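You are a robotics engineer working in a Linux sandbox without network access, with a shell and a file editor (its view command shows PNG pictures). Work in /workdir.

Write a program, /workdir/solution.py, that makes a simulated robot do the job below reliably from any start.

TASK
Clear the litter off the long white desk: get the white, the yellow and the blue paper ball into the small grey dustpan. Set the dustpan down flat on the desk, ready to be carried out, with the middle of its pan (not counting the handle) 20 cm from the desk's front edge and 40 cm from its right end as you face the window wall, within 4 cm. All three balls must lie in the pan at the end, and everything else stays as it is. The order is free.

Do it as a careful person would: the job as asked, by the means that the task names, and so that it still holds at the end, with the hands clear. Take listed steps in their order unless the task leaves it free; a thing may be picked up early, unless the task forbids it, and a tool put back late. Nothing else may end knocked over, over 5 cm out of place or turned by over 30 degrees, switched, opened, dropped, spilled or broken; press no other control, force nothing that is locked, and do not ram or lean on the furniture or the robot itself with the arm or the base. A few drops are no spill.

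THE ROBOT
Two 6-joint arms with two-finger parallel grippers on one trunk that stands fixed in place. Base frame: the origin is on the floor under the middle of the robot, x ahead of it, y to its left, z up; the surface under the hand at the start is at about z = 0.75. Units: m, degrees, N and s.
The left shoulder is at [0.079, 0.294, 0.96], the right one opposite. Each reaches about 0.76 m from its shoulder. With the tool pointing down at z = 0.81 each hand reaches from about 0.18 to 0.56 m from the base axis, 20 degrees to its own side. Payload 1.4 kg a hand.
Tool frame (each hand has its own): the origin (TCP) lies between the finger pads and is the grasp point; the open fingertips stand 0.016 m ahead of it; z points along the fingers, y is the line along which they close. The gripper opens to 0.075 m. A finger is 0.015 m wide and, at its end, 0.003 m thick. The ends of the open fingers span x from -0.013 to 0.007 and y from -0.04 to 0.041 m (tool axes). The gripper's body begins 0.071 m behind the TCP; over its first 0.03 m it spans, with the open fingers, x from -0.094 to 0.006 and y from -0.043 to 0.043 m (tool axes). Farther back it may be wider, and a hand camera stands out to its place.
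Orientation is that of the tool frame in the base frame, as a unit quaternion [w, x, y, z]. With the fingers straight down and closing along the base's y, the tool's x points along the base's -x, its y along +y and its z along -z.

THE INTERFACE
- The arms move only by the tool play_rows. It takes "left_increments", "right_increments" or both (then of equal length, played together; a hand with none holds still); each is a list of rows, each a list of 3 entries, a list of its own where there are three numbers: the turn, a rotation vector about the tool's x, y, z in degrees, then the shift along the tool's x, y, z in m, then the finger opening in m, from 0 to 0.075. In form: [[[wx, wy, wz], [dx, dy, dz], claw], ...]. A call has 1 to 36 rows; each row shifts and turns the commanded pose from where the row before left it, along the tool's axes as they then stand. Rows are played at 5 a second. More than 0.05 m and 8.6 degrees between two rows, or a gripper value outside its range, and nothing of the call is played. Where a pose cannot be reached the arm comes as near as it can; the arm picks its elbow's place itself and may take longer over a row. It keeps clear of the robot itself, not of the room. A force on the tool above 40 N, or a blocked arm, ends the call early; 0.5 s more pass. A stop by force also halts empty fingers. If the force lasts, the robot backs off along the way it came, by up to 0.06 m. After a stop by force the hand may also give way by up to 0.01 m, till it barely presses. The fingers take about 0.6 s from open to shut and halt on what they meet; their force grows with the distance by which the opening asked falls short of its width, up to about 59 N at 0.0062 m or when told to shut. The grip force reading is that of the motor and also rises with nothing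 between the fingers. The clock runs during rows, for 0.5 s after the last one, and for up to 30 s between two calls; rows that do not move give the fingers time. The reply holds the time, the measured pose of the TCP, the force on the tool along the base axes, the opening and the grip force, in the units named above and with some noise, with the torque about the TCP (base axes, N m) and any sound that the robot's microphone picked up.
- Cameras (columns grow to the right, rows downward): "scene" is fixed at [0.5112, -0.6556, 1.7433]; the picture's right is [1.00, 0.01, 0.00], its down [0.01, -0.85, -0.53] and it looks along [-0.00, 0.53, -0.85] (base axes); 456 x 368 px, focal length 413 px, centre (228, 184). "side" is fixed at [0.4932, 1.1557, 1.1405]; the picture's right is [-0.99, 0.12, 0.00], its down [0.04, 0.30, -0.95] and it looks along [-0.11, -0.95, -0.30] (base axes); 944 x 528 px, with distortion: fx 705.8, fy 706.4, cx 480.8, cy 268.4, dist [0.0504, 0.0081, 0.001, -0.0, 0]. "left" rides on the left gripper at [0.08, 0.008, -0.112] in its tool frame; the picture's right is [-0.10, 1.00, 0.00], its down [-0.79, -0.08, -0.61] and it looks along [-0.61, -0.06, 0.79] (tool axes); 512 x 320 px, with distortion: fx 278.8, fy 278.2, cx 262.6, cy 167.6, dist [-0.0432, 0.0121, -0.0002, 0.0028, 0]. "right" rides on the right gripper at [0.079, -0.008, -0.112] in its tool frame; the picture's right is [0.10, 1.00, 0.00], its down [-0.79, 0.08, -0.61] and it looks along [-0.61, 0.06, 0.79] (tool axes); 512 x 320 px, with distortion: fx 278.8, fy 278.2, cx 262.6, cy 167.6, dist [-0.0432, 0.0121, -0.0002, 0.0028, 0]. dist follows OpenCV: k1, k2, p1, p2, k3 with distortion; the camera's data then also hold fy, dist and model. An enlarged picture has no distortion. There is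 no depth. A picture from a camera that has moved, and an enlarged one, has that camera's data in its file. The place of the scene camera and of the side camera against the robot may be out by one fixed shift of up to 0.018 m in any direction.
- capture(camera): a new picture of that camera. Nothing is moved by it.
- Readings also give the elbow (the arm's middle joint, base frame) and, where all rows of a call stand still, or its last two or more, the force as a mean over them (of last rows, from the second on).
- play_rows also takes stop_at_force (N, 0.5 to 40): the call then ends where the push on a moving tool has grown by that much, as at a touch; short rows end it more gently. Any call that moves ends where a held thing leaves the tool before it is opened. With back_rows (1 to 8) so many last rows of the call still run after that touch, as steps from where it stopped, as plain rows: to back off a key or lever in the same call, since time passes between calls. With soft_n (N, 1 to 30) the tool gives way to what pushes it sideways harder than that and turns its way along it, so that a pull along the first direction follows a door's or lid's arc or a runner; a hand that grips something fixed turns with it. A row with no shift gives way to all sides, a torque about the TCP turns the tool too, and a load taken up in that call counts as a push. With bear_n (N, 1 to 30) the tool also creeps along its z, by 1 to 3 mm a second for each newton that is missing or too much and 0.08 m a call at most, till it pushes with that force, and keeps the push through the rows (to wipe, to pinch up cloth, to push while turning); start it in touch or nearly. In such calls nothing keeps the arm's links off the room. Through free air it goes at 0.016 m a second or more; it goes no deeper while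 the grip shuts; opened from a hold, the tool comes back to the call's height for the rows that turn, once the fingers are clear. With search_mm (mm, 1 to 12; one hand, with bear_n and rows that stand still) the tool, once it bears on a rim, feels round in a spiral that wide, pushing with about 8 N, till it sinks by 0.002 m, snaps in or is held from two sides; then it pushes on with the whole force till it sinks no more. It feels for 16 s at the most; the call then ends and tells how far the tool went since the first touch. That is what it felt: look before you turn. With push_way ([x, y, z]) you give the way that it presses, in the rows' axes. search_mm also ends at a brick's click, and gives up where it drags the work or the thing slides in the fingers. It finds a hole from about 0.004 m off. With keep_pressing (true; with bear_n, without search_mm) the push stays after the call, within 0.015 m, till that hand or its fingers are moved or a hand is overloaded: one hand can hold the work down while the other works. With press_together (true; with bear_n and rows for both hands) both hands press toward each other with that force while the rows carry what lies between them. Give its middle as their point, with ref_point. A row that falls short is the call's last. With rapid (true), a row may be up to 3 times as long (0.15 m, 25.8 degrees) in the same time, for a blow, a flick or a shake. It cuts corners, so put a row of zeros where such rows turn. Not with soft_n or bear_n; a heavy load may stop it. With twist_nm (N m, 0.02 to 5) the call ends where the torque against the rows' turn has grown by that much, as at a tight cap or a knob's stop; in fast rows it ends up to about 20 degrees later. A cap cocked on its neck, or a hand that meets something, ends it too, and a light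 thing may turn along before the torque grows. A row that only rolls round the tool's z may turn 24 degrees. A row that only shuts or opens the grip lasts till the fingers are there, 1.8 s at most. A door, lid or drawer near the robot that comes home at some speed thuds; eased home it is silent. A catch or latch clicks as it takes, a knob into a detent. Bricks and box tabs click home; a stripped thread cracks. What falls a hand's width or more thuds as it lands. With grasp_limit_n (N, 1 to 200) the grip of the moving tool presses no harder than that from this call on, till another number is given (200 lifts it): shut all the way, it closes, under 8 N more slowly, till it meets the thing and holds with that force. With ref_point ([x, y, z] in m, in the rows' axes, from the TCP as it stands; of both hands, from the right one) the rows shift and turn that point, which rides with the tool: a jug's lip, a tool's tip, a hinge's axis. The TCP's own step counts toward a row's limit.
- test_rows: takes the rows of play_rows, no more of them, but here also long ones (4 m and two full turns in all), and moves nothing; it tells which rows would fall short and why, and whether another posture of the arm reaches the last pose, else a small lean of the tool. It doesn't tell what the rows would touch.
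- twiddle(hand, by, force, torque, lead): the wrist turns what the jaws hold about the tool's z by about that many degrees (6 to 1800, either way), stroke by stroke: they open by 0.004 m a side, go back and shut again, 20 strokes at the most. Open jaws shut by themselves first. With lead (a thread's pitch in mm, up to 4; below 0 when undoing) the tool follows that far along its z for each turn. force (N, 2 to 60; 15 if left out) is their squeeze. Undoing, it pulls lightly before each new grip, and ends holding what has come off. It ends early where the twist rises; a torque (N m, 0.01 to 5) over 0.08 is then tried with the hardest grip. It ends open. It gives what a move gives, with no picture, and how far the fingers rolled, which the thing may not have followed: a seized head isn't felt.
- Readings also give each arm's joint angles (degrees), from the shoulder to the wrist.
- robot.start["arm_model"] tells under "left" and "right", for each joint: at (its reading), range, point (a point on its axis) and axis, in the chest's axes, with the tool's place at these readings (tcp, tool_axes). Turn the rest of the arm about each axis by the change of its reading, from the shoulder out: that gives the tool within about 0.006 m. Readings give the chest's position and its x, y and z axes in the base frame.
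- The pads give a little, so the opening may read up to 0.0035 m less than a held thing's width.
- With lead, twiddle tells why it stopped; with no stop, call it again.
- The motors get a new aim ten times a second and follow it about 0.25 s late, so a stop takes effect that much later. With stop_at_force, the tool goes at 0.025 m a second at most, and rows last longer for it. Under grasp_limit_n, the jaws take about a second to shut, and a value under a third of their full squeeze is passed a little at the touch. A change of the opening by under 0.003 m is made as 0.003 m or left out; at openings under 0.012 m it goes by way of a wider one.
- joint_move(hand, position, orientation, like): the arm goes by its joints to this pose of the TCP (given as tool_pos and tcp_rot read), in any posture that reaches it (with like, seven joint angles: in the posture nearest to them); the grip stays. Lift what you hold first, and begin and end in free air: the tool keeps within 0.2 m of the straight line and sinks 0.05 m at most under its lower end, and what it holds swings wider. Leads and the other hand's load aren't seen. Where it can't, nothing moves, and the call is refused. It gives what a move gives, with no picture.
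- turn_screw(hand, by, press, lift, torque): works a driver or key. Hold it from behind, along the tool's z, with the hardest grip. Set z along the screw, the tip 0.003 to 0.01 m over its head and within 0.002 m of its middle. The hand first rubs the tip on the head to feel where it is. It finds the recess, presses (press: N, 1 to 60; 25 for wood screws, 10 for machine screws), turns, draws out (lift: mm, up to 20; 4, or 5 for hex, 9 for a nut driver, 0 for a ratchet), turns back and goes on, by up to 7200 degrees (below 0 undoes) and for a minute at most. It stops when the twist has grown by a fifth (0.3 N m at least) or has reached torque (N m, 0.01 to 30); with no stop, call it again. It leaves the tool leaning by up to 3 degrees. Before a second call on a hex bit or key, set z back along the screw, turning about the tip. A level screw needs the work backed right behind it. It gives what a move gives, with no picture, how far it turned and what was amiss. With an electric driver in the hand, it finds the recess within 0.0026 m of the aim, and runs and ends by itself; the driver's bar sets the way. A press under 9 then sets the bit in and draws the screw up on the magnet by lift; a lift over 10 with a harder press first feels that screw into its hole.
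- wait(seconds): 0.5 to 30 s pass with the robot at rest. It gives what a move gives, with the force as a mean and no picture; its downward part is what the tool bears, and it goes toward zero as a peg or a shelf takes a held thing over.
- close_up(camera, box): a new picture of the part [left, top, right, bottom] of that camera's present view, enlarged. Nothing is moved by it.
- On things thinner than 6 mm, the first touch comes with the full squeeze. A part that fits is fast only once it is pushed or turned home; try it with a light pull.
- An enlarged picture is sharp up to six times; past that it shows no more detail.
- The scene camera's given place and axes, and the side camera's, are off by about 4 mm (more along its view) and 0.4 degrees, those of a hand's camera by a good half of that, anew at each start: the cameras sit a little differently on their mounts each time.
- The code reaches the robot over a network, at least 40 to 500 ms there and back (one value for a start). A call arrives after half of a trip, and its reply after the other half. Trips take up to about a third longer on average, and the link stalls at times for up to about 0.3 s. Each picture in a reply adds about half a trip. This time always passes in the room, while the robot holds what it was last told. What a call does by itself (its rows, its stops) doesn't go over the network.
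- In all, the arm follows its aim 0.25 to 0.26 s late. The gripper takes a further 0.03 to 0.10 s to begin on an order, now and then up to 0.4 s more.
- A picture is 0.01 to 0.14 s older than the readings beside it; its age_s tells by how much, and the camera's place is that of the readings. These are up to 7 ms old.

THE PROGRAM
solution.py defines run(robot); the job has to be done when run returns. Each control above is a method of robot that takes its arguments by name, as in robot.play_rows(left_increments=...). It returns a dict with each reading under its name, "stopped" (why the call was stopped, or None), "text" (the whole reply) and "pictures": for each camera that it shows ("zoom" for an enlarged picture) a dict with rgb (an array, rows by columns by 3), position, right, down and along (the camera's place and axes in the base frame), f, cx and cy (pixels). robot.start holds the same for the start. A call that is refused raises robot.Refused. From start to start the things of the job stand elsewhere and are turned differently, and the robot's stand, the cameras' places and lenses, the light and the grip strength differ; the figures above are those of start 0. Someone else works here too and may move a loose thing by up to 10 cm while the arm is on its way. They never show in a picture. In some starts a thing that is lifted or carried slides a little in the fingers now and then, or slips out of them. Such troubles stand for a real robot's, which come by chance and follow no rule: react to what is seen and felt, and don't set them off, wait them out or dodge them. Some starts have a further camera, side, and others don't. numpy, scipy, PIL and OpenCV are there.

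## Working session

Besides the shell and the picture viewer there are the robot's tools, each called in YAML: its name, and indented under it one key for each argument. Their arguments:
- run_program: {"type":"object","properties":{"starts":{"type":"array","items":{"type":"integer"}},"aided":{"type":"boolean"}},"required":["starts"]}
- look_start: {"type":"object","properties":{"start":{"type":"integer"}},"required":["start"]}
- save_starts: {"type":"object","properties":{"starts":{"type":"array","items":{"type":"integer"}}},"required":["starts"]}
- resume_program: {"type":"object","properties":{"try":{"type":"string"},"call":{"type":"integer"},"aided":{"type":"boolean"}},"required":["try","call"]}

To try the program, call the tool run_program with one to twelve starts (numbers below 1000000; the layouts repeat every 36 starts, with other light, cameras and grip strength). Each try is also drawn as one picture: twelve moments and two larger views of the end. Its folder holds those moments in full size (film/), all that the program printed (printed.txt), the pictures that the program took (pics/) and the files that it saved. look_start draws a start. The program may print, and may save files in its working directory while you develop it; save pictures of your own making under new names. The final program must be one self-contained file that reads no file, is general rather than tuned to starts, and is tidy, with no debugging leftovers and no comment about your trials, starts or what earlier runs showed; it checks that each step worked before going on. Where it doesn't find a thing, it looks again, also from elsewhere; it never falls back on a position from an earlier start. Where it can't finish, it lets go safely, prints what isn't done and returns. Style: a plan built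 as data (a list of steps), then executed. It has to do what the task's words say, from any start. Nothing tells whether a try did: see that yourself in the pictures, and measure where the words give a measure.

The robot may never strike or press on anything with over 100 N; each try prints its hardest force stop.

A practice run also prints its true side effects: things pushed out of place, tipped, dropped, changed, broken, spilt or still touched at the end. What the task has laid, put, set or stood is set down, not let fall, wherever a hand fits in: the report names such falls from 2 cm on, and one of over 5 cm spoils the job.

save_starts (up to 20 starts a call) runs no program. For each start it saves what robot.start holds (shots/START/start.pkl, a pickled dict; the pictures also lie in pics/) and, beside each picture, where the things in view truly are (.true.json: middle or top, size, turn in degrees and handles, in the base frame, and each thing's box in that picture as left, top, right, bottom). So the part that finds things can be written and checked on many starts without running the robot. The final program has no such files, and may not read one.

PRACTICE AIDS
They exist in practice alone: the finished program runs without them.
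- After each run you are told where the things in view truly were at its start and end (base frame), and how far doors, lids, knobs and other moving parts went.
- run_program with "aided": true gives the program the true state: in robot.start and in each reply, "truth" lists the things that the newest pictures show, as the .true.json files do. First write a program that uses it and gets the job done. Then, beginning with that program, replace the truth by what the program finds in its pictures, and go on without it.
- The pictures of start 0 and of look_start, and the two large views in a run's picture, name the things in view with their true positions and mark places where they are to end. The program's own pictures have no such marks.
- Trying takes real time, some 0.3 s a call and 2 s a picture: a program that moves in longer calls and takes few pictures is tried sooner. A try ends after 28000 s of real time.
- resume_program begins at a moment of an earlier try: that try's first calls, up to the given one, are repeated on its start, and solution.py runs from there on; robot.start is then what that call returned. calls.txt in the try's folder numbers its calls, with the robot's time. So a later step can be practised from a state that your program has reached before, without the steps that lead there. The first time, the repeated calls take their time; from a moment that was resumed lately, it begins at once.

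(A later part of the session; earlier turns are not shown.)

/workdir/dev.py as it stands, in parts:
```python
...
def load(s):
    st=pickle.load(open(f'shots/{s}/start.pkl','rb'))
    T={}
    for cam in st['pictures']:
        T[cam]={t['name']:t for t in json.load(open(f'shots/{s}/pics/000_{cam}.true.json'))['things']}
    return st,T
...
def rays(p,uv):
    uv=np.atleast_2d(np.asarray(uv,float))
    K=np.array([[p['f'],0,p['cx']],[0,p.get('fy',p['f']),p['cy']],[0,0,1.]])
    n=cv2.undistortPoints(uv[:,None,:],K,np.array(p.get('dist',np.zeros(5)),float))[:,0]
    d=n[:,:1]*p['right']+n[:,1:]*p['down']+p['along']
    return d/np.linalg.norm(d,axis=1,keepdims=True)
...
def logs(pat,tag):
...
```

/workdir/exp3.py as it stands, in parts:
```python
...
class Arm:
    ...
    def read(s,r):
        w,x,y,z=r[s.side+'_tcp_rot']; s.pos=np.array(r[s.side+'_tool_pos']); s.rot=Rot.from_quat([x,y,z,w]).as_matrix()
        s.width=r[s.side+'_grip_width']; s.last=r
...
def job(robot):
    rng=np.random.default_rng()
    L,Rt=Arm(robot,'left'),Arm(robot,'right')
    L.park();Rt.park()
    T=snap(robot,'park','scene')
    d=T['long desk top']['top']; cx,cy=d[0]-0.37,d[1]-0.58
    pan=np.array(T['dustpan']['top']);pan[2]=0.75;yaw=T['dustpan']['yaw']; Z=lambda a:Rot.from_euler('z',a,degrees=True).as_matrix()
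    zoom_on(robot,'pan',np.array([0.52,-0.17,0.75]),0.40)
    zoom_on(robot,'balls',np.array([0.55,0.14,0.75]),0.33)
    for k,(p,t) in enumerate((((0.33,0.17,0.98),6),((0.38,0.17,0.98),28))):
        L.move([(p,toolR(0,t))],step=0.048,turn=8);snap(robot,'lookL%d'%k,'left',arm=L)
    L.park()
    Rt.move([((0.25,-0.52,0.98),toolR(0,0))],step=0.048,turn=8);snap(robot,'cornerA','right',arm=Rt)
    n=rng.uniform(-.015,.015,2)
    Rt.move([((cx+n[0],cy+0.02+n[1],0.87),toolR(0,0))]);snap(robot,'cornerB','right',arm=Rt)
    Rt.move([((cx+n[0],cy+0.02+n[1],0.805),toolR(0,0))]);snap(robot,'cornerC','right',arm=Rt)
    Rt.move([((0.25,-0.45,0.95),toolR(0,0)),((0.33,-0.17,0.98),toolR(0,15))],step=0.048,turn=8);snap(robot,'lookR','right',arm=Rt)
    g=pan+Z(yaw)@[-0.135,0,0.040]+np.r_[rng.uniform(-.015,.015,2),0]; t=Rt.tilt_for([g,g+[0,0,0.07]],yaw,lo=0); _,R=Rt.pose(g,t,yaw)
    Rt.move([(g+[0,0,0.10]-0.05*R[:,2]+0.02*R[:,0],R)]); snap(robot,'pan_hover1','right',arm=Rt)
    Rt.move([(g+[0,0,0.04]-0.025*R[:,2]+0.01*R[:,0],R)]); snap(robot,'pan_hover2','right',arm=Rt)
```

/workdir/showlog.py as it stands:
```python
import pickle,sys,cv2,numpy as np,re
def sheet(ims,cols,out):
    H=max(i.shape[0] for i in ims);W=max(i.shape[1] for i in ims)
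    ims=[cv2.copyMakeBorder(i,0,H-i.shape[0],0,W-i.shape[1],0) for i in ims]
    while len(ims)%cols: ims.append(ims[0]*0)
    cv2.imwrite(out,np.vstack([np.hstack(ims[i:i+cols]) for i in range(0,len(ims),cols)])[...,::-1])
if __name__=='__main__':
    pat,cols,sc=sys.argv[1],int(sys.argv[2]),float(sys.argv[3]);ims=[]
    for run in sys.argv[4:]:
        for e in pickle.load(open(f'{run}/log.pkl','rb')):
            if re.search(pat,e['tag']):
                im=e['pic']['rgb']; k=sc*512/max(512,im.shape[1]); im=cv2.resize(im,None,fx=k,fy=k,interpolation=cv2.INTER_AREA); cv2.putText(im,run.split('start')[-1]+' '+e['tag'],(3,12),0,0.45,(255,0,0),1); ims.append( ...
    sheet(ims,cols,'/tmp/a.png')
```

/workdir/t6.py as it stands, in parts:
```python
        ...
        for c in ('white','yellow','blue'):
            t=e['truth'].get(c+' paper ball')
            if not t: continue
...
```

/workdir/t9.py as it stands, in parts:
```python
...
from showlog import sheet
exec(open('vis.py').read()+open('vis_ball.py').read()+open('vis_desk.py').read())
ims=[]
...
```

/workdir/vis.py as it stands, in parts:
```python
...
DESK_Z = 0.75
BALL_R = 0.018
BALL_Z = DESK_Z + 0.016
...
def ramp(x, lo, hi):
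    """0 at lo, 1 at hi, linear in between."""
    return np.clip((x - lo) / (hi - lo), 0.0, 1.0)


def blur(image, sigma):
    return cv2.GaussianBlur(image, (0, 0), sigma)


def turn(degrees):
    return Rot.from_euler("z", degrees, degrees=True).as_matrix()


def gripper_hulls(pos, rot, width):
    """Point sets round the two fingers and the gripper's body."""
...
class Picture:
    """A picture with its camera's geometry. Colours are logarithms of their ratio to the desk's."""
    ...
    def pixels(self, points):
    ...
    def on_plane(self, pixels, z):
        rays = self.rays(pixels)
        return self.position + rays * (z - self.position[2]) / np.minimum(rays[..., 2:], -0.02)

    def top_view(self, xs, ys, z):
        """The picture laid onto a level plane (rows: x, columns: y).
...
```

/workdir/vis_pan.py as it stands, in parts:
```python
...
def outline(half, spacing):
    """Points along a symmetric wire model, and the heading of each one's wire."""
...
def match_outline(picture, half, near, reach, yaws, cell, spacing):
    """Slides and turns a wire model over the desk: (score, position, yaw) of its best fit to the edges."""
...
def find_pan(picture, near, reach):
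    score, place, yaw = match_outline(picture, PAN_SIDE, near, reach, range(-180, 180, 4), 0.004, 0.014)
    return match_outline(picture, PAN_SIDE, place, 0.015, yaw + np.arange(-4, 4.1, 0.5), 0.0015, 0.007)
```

View /tmp/a.png

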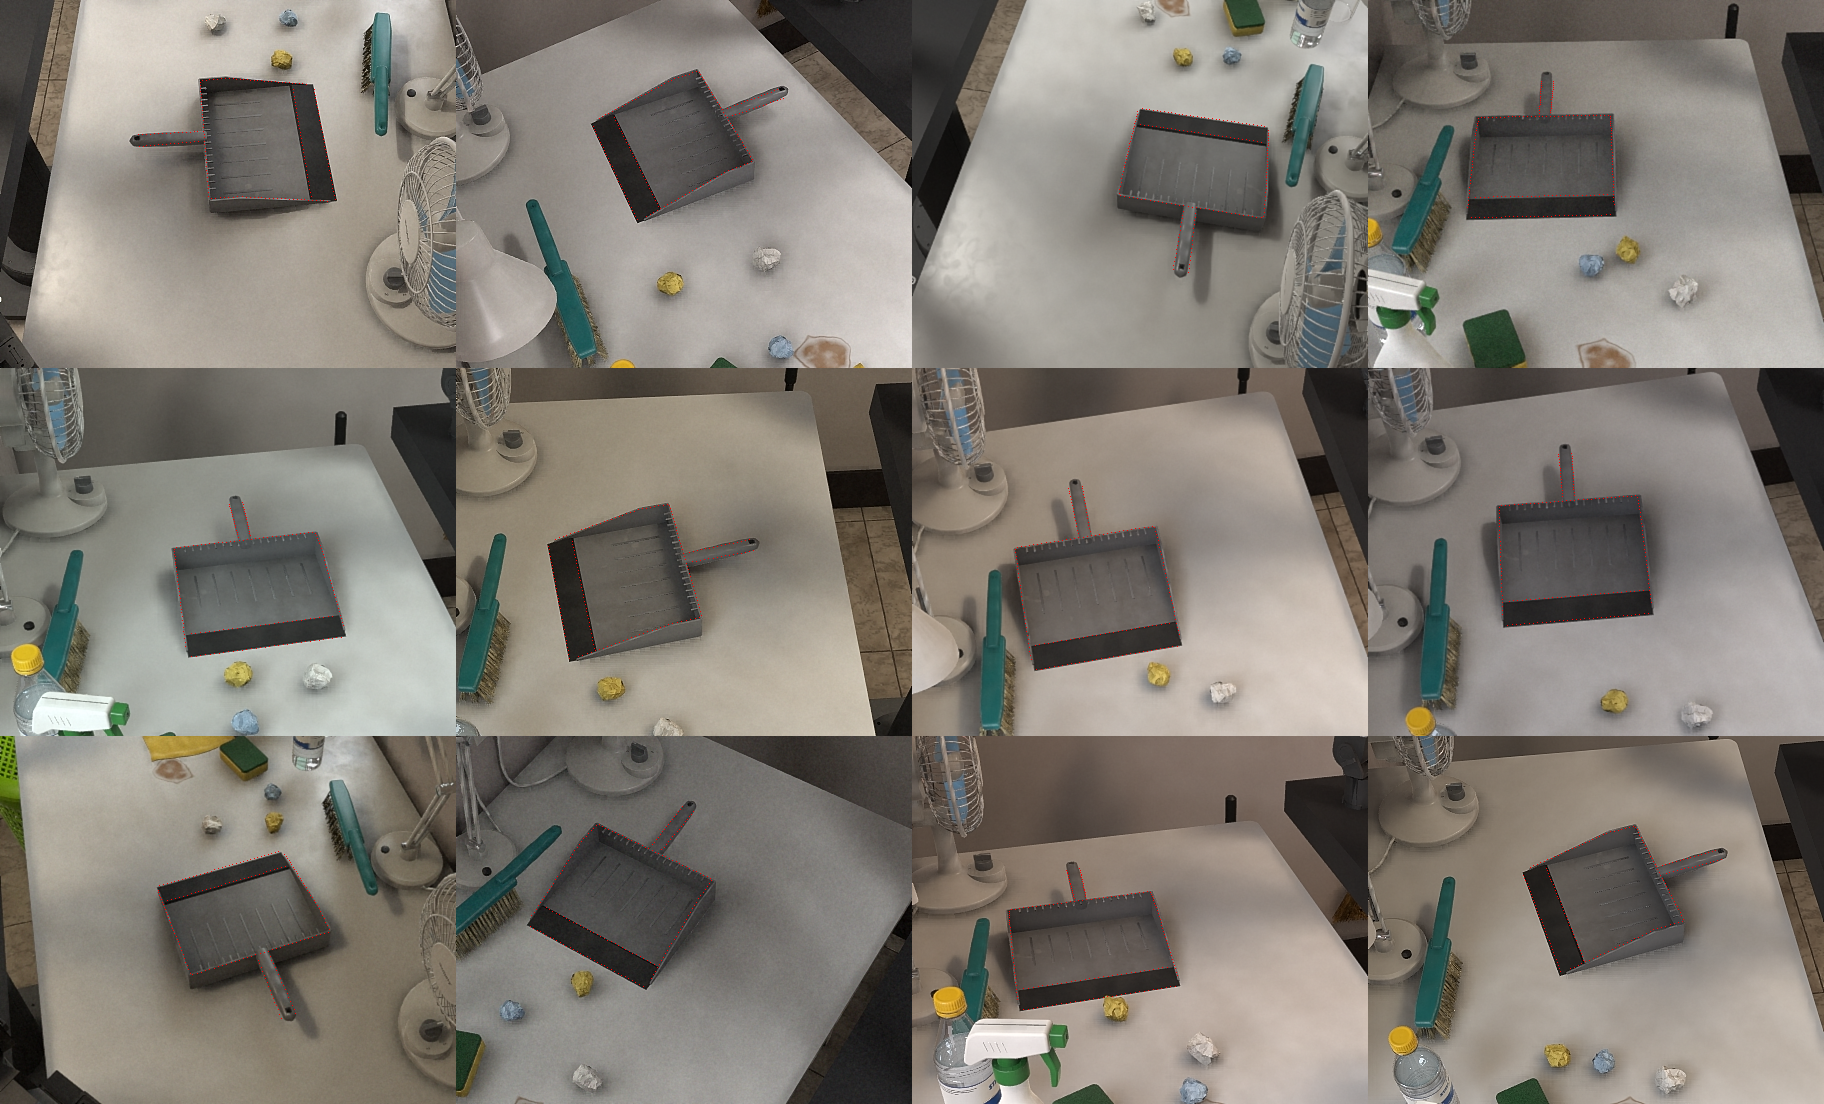

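```bash
cd /workdir && cat >> vis_pan.py <<'E'


HANDLE_SIDE = [((0.052, 0.012, 0.047), (0.052, 0.050, 0.047)), ((0.054, 0.012, 0.000), (0.054, 0.050, 0.000)),
               ((0.045, 0.010, 0.047), (-0.060, 0.012, 0.047))]


def find_handle(picture, near, yaw, reach):
    return match_outline(picture, HANDLE_SIDE, near, reach, yaw + np.arange(-20, 20.1, 1.0), 0.001, 0.005)
E
cat > t12.py <<'E'
from dev import *
import time
from showlog import sheet
exec(open('vis.py').read()+open('vis_pan.py').read())
def pic(e): return Picture(e['pic'],gripper_hulls(e['pos'],e['rot'],e['width']) if e.get('pos') is not None else ())
ims=[]
for n,e,T in logs(sys.argv[1],sys.argv[2]):
    d=T['dustpan'];g=np.array(d['top'])+turn(d['yaw'])@[-0.135,0,0]
    P=pic(e);t=time.time();s,p,y=find_handle(P,g,d['yaw'],0.07)
    print(n,e['tag'][-1],'%.2f'%s,((p-g)@turn(d['yaw'])*1000)[:2].round(),(y-d['yaw']+180)%360-180,end=' | ' if e['tag'][-1]=='1' else '\n')
    im=P.rgb.copy()
    for q in P.pixels(p+outline(HANDLE_SIDE,0.003)[0]@turn(y).T): cv2.circle(im,tuple(np.round(q).astype(int)),1,(255,0,0))
    ims.append(cv2.resize(im,None,fx=.6,fy=.6,interpolation=cv2.INTER_AREA))
print(time.time()-t)
sheet(ims,6,'/tmp/a.png')
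E
python t12.py 'runs/00[567]*' 'pan_hover'
```

```text
005/0 1 0.57 [-6. -2.] -5.0 | 005/0 2 0.57 [-1. -3.] -4.0
005/32 1 0.62 [-1.  1.] 2.0 | 005/32 2 0.53 [ 1. -2.] -2.0
006/1 1 0.78 [ 2. -1.] -3.0 | 006/1 2 0.68 [2. 2.] -1.0
006/12 1 0.57 [5. 3.] 1.0 | 006/12 2 0.57 [4. 3.] 1.0
006/25 1 0.71 [ 2. -4.] 1.0 | 006/25 2 0.65 [ 4. -1.] 1.0
006/28 1 0.58 [-0.  2.] 2.0 | 006/28 2 0.60 [1. 0.] 1.0
006/29 1 0.64 [ 7. -2.] -1.0 | 006/29 2 0.61 [ 5. -1.] -1.0
006/30 1 0.39 [-33. -21.] 3.0 | 006/30 2 0.55 [-2. -4.] 3.0
006/31 1 0.73 [ 4. -1.] 1.0 | 006/31 2 0.65 [ 3. -2.] 1.0
006/6 1 0.77 [3. 1.] 1.0 | 006/6 2 0.73 [3. 1.] 2.0
007/0 1 0.64 [-8. -6.] -6.0 | 007/0 2 0.61 [-3. -6.] -5.0
007/10 1 0.66 [-3. -3.] 1.0 | 007/10 2 0.61 [ 0. -3.] 0.0
007/11 1 0.76 [-1.  3.] -2.0 | 007/11 2 0.72 [-1.  1.] -2.0
007/13 1 0.66 [-9. 12.] -2.0 | 007/13 2 0.60 [-3.  2.] 0.0
007/2 1 0.75 [ 4. -4.] -3.0 | 007/2 2 0.69 [ 7. -1.] -1.0
007/3 1 0.68 [1. 3.] -4.0 | 007/3 2 0.59 [1. 3.] -5.0
007/4 1 0.71 [-4.  2.] 2.0 | 007/4 2 0.67 [-1. -0.] 3.0
007/5 1 0.66 [-3.  2.] -1.0 | 007/5 2 0.57 [-0.  2.] -1.0
007/6 1 0.73 [0. 2.] 1.0 | 007/6 2 0.65 [-1.  0.] 1.0
007/7 1 0.59 [ 27. -47.] 0.0 | 007/7 2 0.69 [-1.  8.] -1.0
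007/8 1 0.61 [-5.  6.] -1.0 | 007/8 2 0.46 [-3.  3.] -1.0
007/9 1 0.70 [ 2. -4.] 1.0 | 007/9 2 0.60 [ 2. -1.] 2.0
0.0770406723022461
```

View /tmp/a.png

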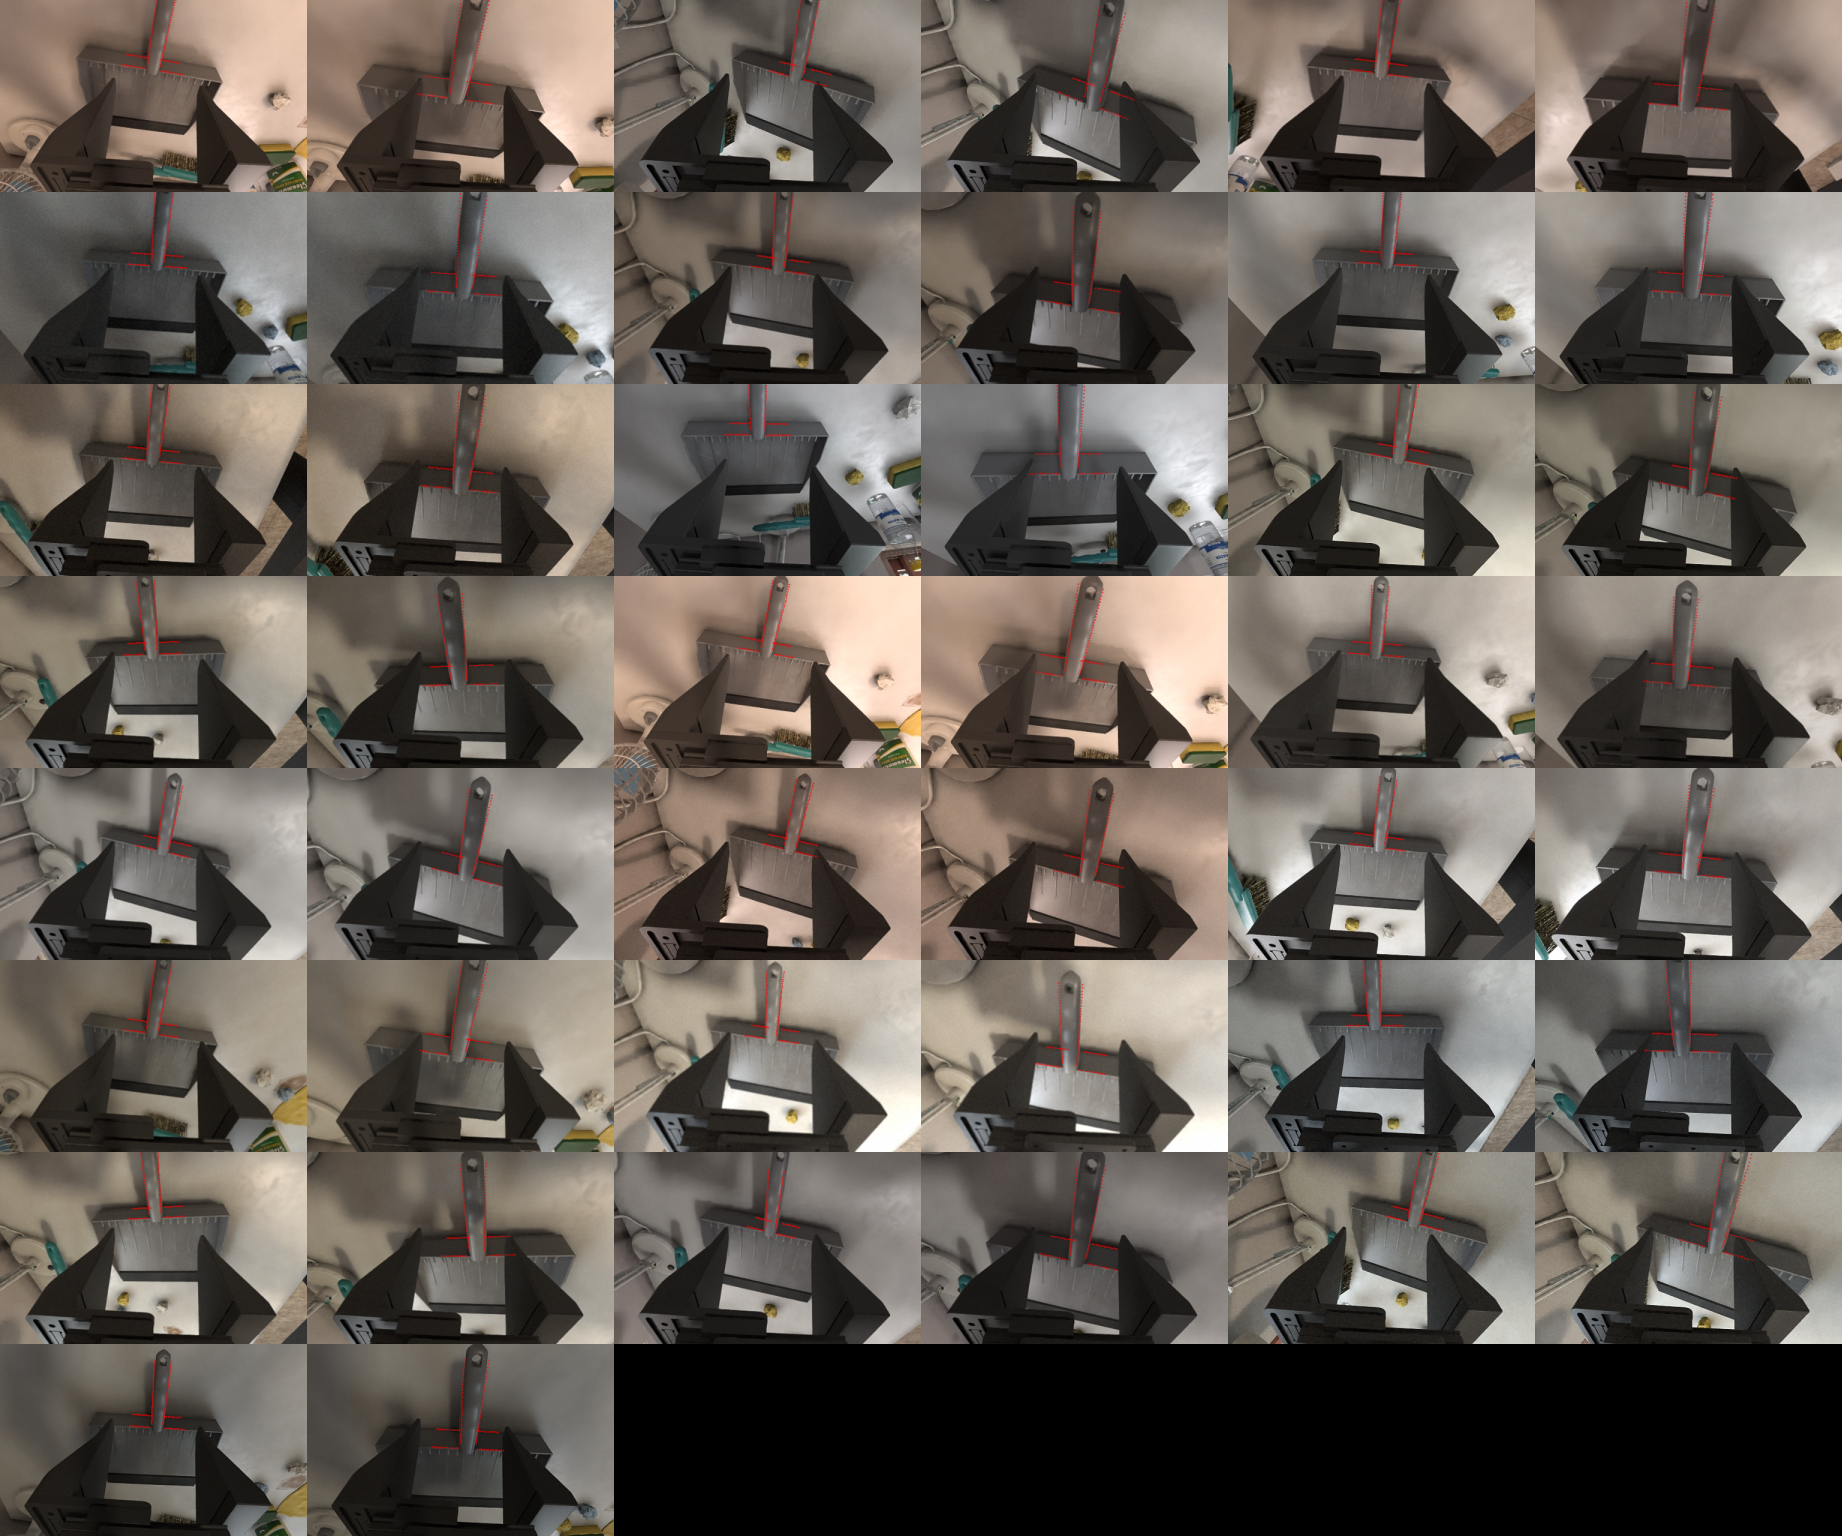

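```bash
cd /workdir && cat > vis_desk.py <<'E'


def edge_runs(votes):
    """For each cell, the best sum of votes along a nearly level line from there to the right, and its slope."""
    best, slopes = np.full(votes.shape, -np.inf, np.float32), np.zeros(votes.shape)
    for slope in np.linspace(-0.16, 0.16, 65):
        shear = np.array([[1, 0, 0], [slope, 1, -slope * votes.shape[1] / 2]])
        level = cv2.warpAffine(votes, shear, votes.shape[::-1], flags=cv2.INTER_LINEAR | cv2.WARP_INVERSE_MAP)
        runs = cv2.warpAffine(np.cumsum(level[:, ::-1], 1)[:, ::-1].copy(), shear, votes.shape[::-1])
        slopes[runs > best] = slope
        best = np.maximum(best, runs)
    return best, slopes


def find_corner(picture, x_range, y_range, cell):
    """The desk's front right corner, the slopes of its two edges and how much of each was seen."""
    xs, ys = np.arange(*x_range, cell), np.arange(*y_range, cell)
    colour, edges = picture.top_view(xs, ys, DESK_Z)
    light, tint = colour[..., 1], colour[..., 0] - colour[..., 2]
    bare = blur((ramp(light, -1.1, -0.6) * ramp(np.abs(tint), 0.3, 0.2) * (1 - np.abs(edges))).astype(np.float32), 1.5)
    inset = round(0.018 / cell)
    runs = []
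    for rise, inside in ((edges.real, bare), (edges.imag.T, bare.T)):
        votes = np.maximum(rise, 0) ** 2 * np.roll(inside, -inset, 0)
        runs.append(edge_runs(blur(votes.astype(np.float32), 0.8) * cell - 0.12 * cell * np.roll(inside, inset, 0) - 0.03 * cell))
    (front, front_slopes), (end, end_slopes) = runs
    i, j = np.unravel_index((front + end.T).argmax(), front.shape)
    return np.array([xs[i], ys[j], DESK_Z]), (front_slopes[i, j], end_slopes[j, i]), (front[i, j], end[j, i])
E
cat > t13.py <<'E'
from dev import *
import time
from showlog import sheet
exec(open('vis.py').read()+open('vis_pan.py').read()+open('vis_desk.py').read())
def pic(e): return Picture(e['pic'],gripper_hulls(e['pos'],e['rot'],e['width']) if e.get('pos') is not None else ())
ims=[]
def items():
    if sys.argv[1]=='shots':
        for s in range(40):
            st,T=load(s); yield str(s),dict(pic=st['pictures']['scene'],tag='park'),T['scene']
    else: yield from logs(sys.argv[1],sys.argv[2])
for n,e,T in items():
    d=T['long desk top']['top'];c0=np.array([d[0]-.37,d[1]-.58,.75])
    P=pic(e);t=time.time()
    if e['tag']=='park':
        c,s,l=find_corner(P,(0.05,0.85),(-0.9,0.5),0.003)
        g=c[:2]+np.linalg.solve([[1,-s[0]],[-s[1],1]],[.2,.4]); _,p,y=find_pan(P,np.array([0.52,-0.1,0.75]),0.3)
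        print(n,((g-c0[:2]-[.2,.4]-(p-T['dustpan']['top'])[:2])*1000).round(),'%.2f %.2f; %.2f %.2f'%(s+l),end=' | ')
    else:
        c,s,l=find_corner(P,(0.05,0.65),(-0.85,-0.25),0.002)
        print(n,e['tag'][-1],((c-c0)[:2]*1000).round(),'%.2f %.2f; %.2f %.2f'%(s+l),end=' | ' if e['tag'][-1]!='C' else '\n')
    im=P.rgb.copy()
    for k in np.arange(0,.6,.01):
        for q in P.pixels([c+[s[0]*k,k,0],c+[k,s[1]*k,0]]): cv2.circle(im,tuple(np.round(q).astype(int)),1,(255,0,0))
    cv2.putText(im,n,(3,22),0,0.8,(255,0,0),2)
    ims.append(cv2.resize(im,None,fx=.6,fy=.6,interpolation=cv2.INTER_AREA))
print(time.time()-t)
sheet(ims,6,'/tmp/a.png')
E
python t13.py 'runs/007*' corner;  python t13.py 'runs/00[567]*' '^park$'
```

```text
007/0 A [ 4. 30.] 0.10 -0.10; 0.13 0.37 | 007/0 B [ 0. 18.] 0.12 -0.08; 0.11 0.18 | 007/0 C [ 2. 16.] 0.12 -0.08; 0.03 0.09
007/10 A [-2. -2.] 0.00 0.00; 0.05 0.27 | 007/10 B [-6.  0.] 0.00 -0.02; 0.12 0.21 | 007/10 C [-8. -2.] 0.00 0.00; 0.05 0.10
007/11 A [ 0. 10.] 0.04 -0.03; 0.13 0.37 | 007/11 B [0. 4.] 0.05 -0.04; 0.12 0.20 | 007/11 C [0. 2.] 0.05 -0.04; 0.06 0.07
007/13 A [-2.  6.] 0.00 -0.01; 0.05 0.35 | 007/13 B [-10.   6.] 0.05 -0.02; 0.12 0.22 | 007/13 C [-6.  4.] 0.05 -0.02; 0.05 0.11
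007/2 A [ 4. -6.] 0.00 -0.02; 0.13 0.38 | 007/2 B [ 2. -8.] 0.00 -0.02; 0.15 0.18 | 007/2 C [ 0. -8.] 0.00 0.00; 0.04 0.09
007/3 A [-4. -6.] 0.05 -0.06; 0.26 0.34 | 007/3 B [-6. -6.] 0.07 -0.06; 0.17 0.19 | 007/3 C [-2. -4.] 0.05 -0.06; 0.06 0.10
007/4 A [6. 0.] -0.08 0.05; 0.02 0.39 | 007/4 B [-4.  2.] 0.00 0.04; 0.14 0.17 | 007/4 C [40.  4.] 0.00 0.02; 0.04 0.05
007/5 A [4. 4.] 0.00 -0.02; 0.11 0.36 | 007/5 B [0. 2.] 0.02 -0.02; 0.11 0.17 | 007/5 C [-4.  2.] 0.00 -0.02; 0.04 0.08
007/6 A [2. 4.] -0.04 0.04; 0.01 0.38 | 007/6 B [0. 4.] -0.02 0.02; 0.12 0.19 | 007/6 C [0. 2.] 0.00 0.02; 0.05 0.09
007/7 A [  0. -18.] 0.03 -0.04; 0.10 0.37 | 007/7 B [-10. -16.] 0.05 -0.05; 0.15 0.21 | 007/7 C [ -6. -12.] 0.03 -0.05; 0.06 0.10
007/8 A [ 2. 12.] 0.00 0.00; 0.12 0.38 | 007/8 B [14.  8.] 0.03 0.00; 0.06 0.16 | 007/8 C [2. 8.] 0.00 0.00; 0.02 0.06
007/9 A [ 12. -12.] -0.07 0.02; 0.01 0.25 | 007/9 B [ -4. -10.] -0.04 0.02; 0.11 0.19 | 007/9 C [-4. -6.] -0.04 0.00; 0.05 0.08
0.1487588882446289
005/0 [-3. -5.] 0.00 0.00; 0.58 0.43 | 005/32 [-1.  2.] -0.01 0.00; 0.80 0.46 | 006/1 [-2.  6.] -0.01 0.00; 0.84 0.39 | 006/12 [ -5. -10.] 0.00 0.01; 0.82 0.47 | 006/25 [-2.  6.] 0.00 0.00; 0.85 0.40 | 006/28 [-4.  5.] 0.00 -0.02; 0.67 0.02 | 006/29 [-2.  2.] 0.00 0.00; 0.73 0.32 | 006/30 [-5.  3.] 0.00 0.00; 0.84 0.43 | 006/31 [-5. -6.] 0.00 0.00; 0.76 0.47 | 006/6 [ -3. 348.] -0.01 0.08; 0.56 0.08 | 007/0 [-3. -5.] 0.00 0.00; 0.58 0.43 | 007/10 [-1. -2.] 0.00 0.00; 0.81 0.37 | 007/11 [-1.  6.] 0.02 -0.02; 0.70 0.45 | 007/13 [-10. -11.] 0.00 0.00; 0.83 0.40 | 007/2 [-4.  4.] 0.00 0.00; 0.79 0.44 | 007/3 [-3.  0.] 0.00 0.00; 0.84 0.45 | 007/4 [-5.  1.] 0.00 0.00; 0.77 0.44 | 007/5 [ -5. -11.] 0.00 0.01; 0.78 0.41 | 007/6 [ -3. 348.] -0.01 0.08; 0.56 0.08 | 007/7 [-8. -4.] 0.00 0.00; 0.71 0.50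 | 007/8 [-5.  2.] 0.00 0.00; 0.80 0.41 | 007/9 [-5. -5.] 0.00 0.01; 0.81 0.42 | 0.5496680736541748
```

View /tmp/a.png

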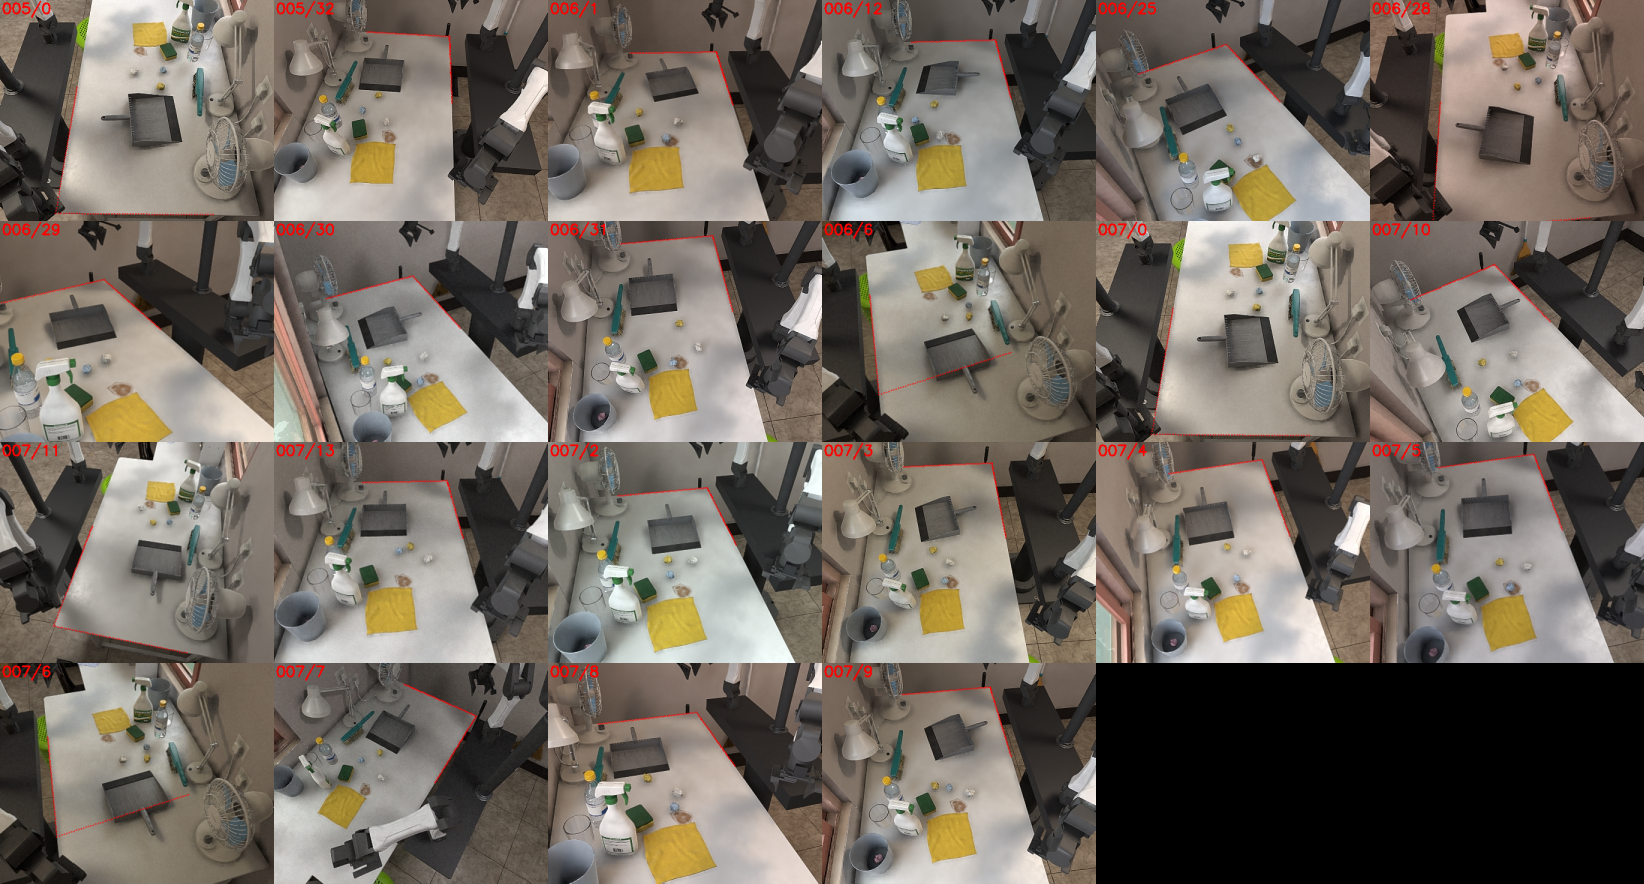

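```bash
cd /workdir && python t13.py shots | tr '|' '\n' | awk '{print}' | paste - - - | column -t | cut -c1-200
```

```text
bash: column: command not found
```

```bash
cd /workdir && cat > vis_ball.py <<'E'


def disc(radius, inner=-1.0):
    n = int(np.ceil(radius)) + 1
    r = np.hypot(*np.mgrid[-n:n + 1, -n:n + 1])
    kernel = (ramp(r, radius + 0.5, radius - 0.5) * ramp(r, inner - 0.5, inner + 0.5)).astype(np.float32)
    return kernel / kernel.sum()


def paper_map(ratio, colour):
    """How much each pixel looks like crumpled paper of this colour, from 0 to 1."""
    log = np.log(blur(np.maximum(ratio, 0.01), 0.7))
    light, red, blue = log[..., 1], log[..., 0] - log[..., 1], log[..., 2] - log[..., 1]
    red, blue = blur(red, 0.8), blur(blue, 0.8)
    fine = light - blur(light, 2.5)
    slope = np.hypot(cv2.Sobel(fine, -1, 1, 0), cv2.Sobel(fine, -1, 0, 1)) / 8
    grain = np.percentile(slope, 25)
    creases = ramp(slope, 0.002 + 2.0 * grain, 0.010 + 3.5 * grain).astype(np.float32)
    creases = cv2.morphologyEx(creases, cv2.MORPH_CLOSE, cv2.getStructuringElement(cv2.MORPH_ELLIPSE, (5, 5)))
    if colour == "yellow":
        hue = ramp(blue, -0.28, -0.45) * ramp(red, -0.06, 0.02) * ramp(red, 0.32, 0.22)
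        return (hue * (0.4 + 0.6 * creases)).astype(np.float32)
    if colour == "blue":
        hue = ramp(blue - red, 0.07, 0.16) * ramp(blue - red, 0.62, 0.45) * ramp(blue, -0.02, 0.03)
        return (hue * ramp(light, -1.7, -1.3) * creases).astype(np.float32)
    hue = ramp(blue - red, 0.15, 0.08) * ramp(blue - red, -0.24, -0.14) * ramp(np.abs(red + blue), 0.2, 0.1)
    pale = (hue * ramp(light, -1.25, -0.85)).astype(np.float32)
    return cv2.erode(pale, np.ones((3, 3))) * creases


def find_balls(picture, colour, near, reach):
    """Round patches of that paper within reach of a point: (score, ray) pairs, the best first."""
    radius = BALL_R * picture.focal[0] / np.linalg.norm(near - picture.position)
    scale = min(14.0 / radius, 1.6)
    ratio, clear = (cv2.resize(image, None, fx=scale, fy=scale,
                               interpolation=cv2.INTER_AREA if scale < 1 else cv2.INTER_CUBIC)
                    for image in (picture.ratio, picture.clear))
    paper = paper_map(ratio, colour) * np.clip(clear, 0, 1)
    rows, cols = np.mgrid[:paper.shape[0], :paper.shape[1]].astype(np.float32)
    found = []
    for size in radius * scale * np.array([0.72, 0.85, 1.0, 1.18, 1.4]):
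        inside = cv2.filter2D(paper, -1, disc(0.92 * size), borderType=cv2.BORDER_CONSTANT)
        around = cv2.filter2D(paper, -1, disc(1.7 * size, 1.2 * size), borderType=cv2.BORDER_REPLICATE)
        score = inside - 1.2 * around
        mass, at_u, at_v = (cv2.filter2D(paper * k, -1, disc(1.15 * size), borderType=cv2.BORDER_CONSTANT)
                            for k in (1, cols, rows))
        for v, u in zip(*np.nonzero((score > 0.2) & (score == cv2.dilate(score, np.ones((9, 9)))))):
            pixel = (np.array([at_u[v, u], at_v[v, u]]) / mass[v, u] + 0.5) / scale - 0.5
            if np.linalg.norm(np.cross(near - picture.position, picture.rays(pixel))) < reach:
                found.append((float(score[v, u]), pixel, size / scale))
    found.sort(key=lambda f: -f[0])
    return [f for i, f in enumerate(found) if all(np.linalg.norm(f[1] - g[1]) > g[2] for g in found[:i])]
E
cat > t14.py <<'E'
from dev import *
import time
from showlog import sheet
exec(open('vis.py').read()+open('vis_pan.py').read()+open('vis_ball.py').read())
def pic(e): return Picture(e['pic'],gripper_hulls(e['pos'],e['rot'],e['width']) if e.get('pos') is not None else ())
ims=[]
for n,e,T in logs(sys.argv[1],sys.argv[2]):
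    P=pic(e);out=[];im=P.rgb.copy()
    for c,col in (('white',(255,0,0)),('yellow',(255,0,255)),('blue',(0,255,0))):
        if c+' paper ball' not in T: continue
        b=np.array(T[c+' paper ball']['centre']);good=0;bad=0;err=0
        for s,px,r in find_balls(P,c,np.array([0.55,0.14,BALL_Z]),0.6):
            X=P.on_plane(px,BALL_Z)
            if np.hypot(X[0]-.06,X[1]-.3)>0.76 or X[0]<0.25: continue
            d=np.linalg.norm(X-b)
            if d<0.05 and not good: good=s;err=d
            else: bad=max(bad,s)
            if s>0.3: cv2.circle(im,tuple(px.astype(int)),int(r),col); cv2.putText(im,'%d'%(s*100),tuple((px+[r,0]).astype(int)),0,0.4,col)
        out.append('%s %2d/%2d(%2d)'%(c[0],good*100,bad*100,err*1000))
    print(n.ljust(7),e['tag'],*out)
    ims.append(im)
sheet(ims[:12],4,'/tmp/a.png')
E
python t14.py 'runs/007*' lookL | paste - -;  python t14.py 'runs/00[567]*' '^balls$' | paste - -
```

```text
007/0   lookL0 w 93/72(16) y 95/74(23) b 97/ 0(24)	007/0   lookL1 w 83/66(12) y 98/58(23) b 96/ 0(20)
007/10  lookL0 w 50/52(37) y  0/59( 0) b 97/ 0(20)	007/10  lookL1 w 86/50(27) y 97/61(40) b 97/ 0(22)
007/11  lookL0 w 75/63(17) y 98/59(34) b 96/ 0(44)	007/11  lookL1 w 77/58(21) y 95/62(45) b  0/94( 0)
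007/13  lookL0 w 83/55(10) y  0/59( 0) b 38/ 0(13)	007/13  lookL1 w  0/58( 0) y 97/59(23) b 98/ 0(25)
007/2   lookL0 w 95/59( 9) y 95/71(15) b 97/ 0(17)	007/2   lookL1 w 38/58(16) y 97/60( 5) b 98/ 0( 8)
007/3   lookL0 w 76/61(11) y 95/61(23) b  0/ 0( 0)	007/3   lookL1 w 86/54( 9) y 96/59(19) b 89/ 0(13)
007/4   lookL0 w 83/58( 5) y 97/72( 9) b  0/ 0( 0)	007/4   lookL1 w 68/52(13) y 89/53( 6) b 87/ 0(11)
007/5   lookL0 w 95/64(15) y 96/58(19) b  0/ 0( 0)	007/5   lookL1 w  0/59( 0) y 98/60(15) b 98/ 0(19)
007/6   lookL0 w  0/50( 0) y  0/60( 0) b  0/84( 0)	007/6   lookL1 w  0/87( 0) y  0/58( 0) b  0/92( 0)
007/7   lookL0 w 83/56(17) y  0/61( 0) b 97/ 0(28)	007/7   lookL1 w 64/54(12) y 91/60(21) b 96/ 0(20)
007/8   lookL0 w 93/67(21) y 97/68(29) b 51/ 0(39)	007/8   lookL1 w 89/63(17) y 98/73(29) b 93/ 0(22)
007/9   lookL0 w 83/50(23) y 99/59(45) b 95/ 0(35)	007/9   lookL1 w 91/50(28) y  0/99( 0) b 96/ 0(44)
005/0   balls w 85/66(15) y 99/54(18) b 95/21(21)	005/32  balls w 84/81( 0) y 97/51( 0) b 97/ 0( 1)
006/1   balls w 94/52(15) y 98/64(21) b 96/ 0(19)	006/12  balls w 69/67(15) y 98/57(21) b 97/ 0(15)
006/25  balls w 70/54( 6) y 97/83( 7) b 98/46( 8)	006/28  balls w 76/53(26) y 98/53(23) b 97/22(25)
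006/29  balls w 94/69(10) y 26/64(39) b 94/34(11)	006/30  balls w 87/49(10) y 98/76(10) b 80/31(10)
006/31  balls w 91/62( 9) y 99/43(12) b 98/34( 9)	006/6   balls w 79/56(14) y 96/52(13) b 80/21(14)
007/0   balls w 88/65(16) y 98/53(18) b 96/22(21)	007/10  balls w 91/56( 9) y 99/76(10) b 98/24( 7)
007/11  balls w 73/57( 7) y 99/54( 5) b 97/22( 4)	007/13  balls w 90/62(16) y 98/59(21) b 95/ 0(20)
007/2   balls w 96/55( 5) y 99/61( 4) b 98/26( 3)	007/3   balls w 92/55( 4) y 98/38( 4) b 96/ 0( 3)
007/4   balls w 93/62( 1) y 97/39( 4) b 99/44( 5)	007/5   balls w 96/62(14) y 99/42(15) b 98/30(12)
007/6   balls w 78/57(15) y 95/54(13) b 78/21(14)	007/7   balls w 88/56( 9) y 96/40(15) b 95/ 0(13)
007/8   balls w 90/63( 9) y 95/68( 8) b 99/25( 8)	007/9   balls w 93/56(16) y 98/42(15) b 98/37(14)
```

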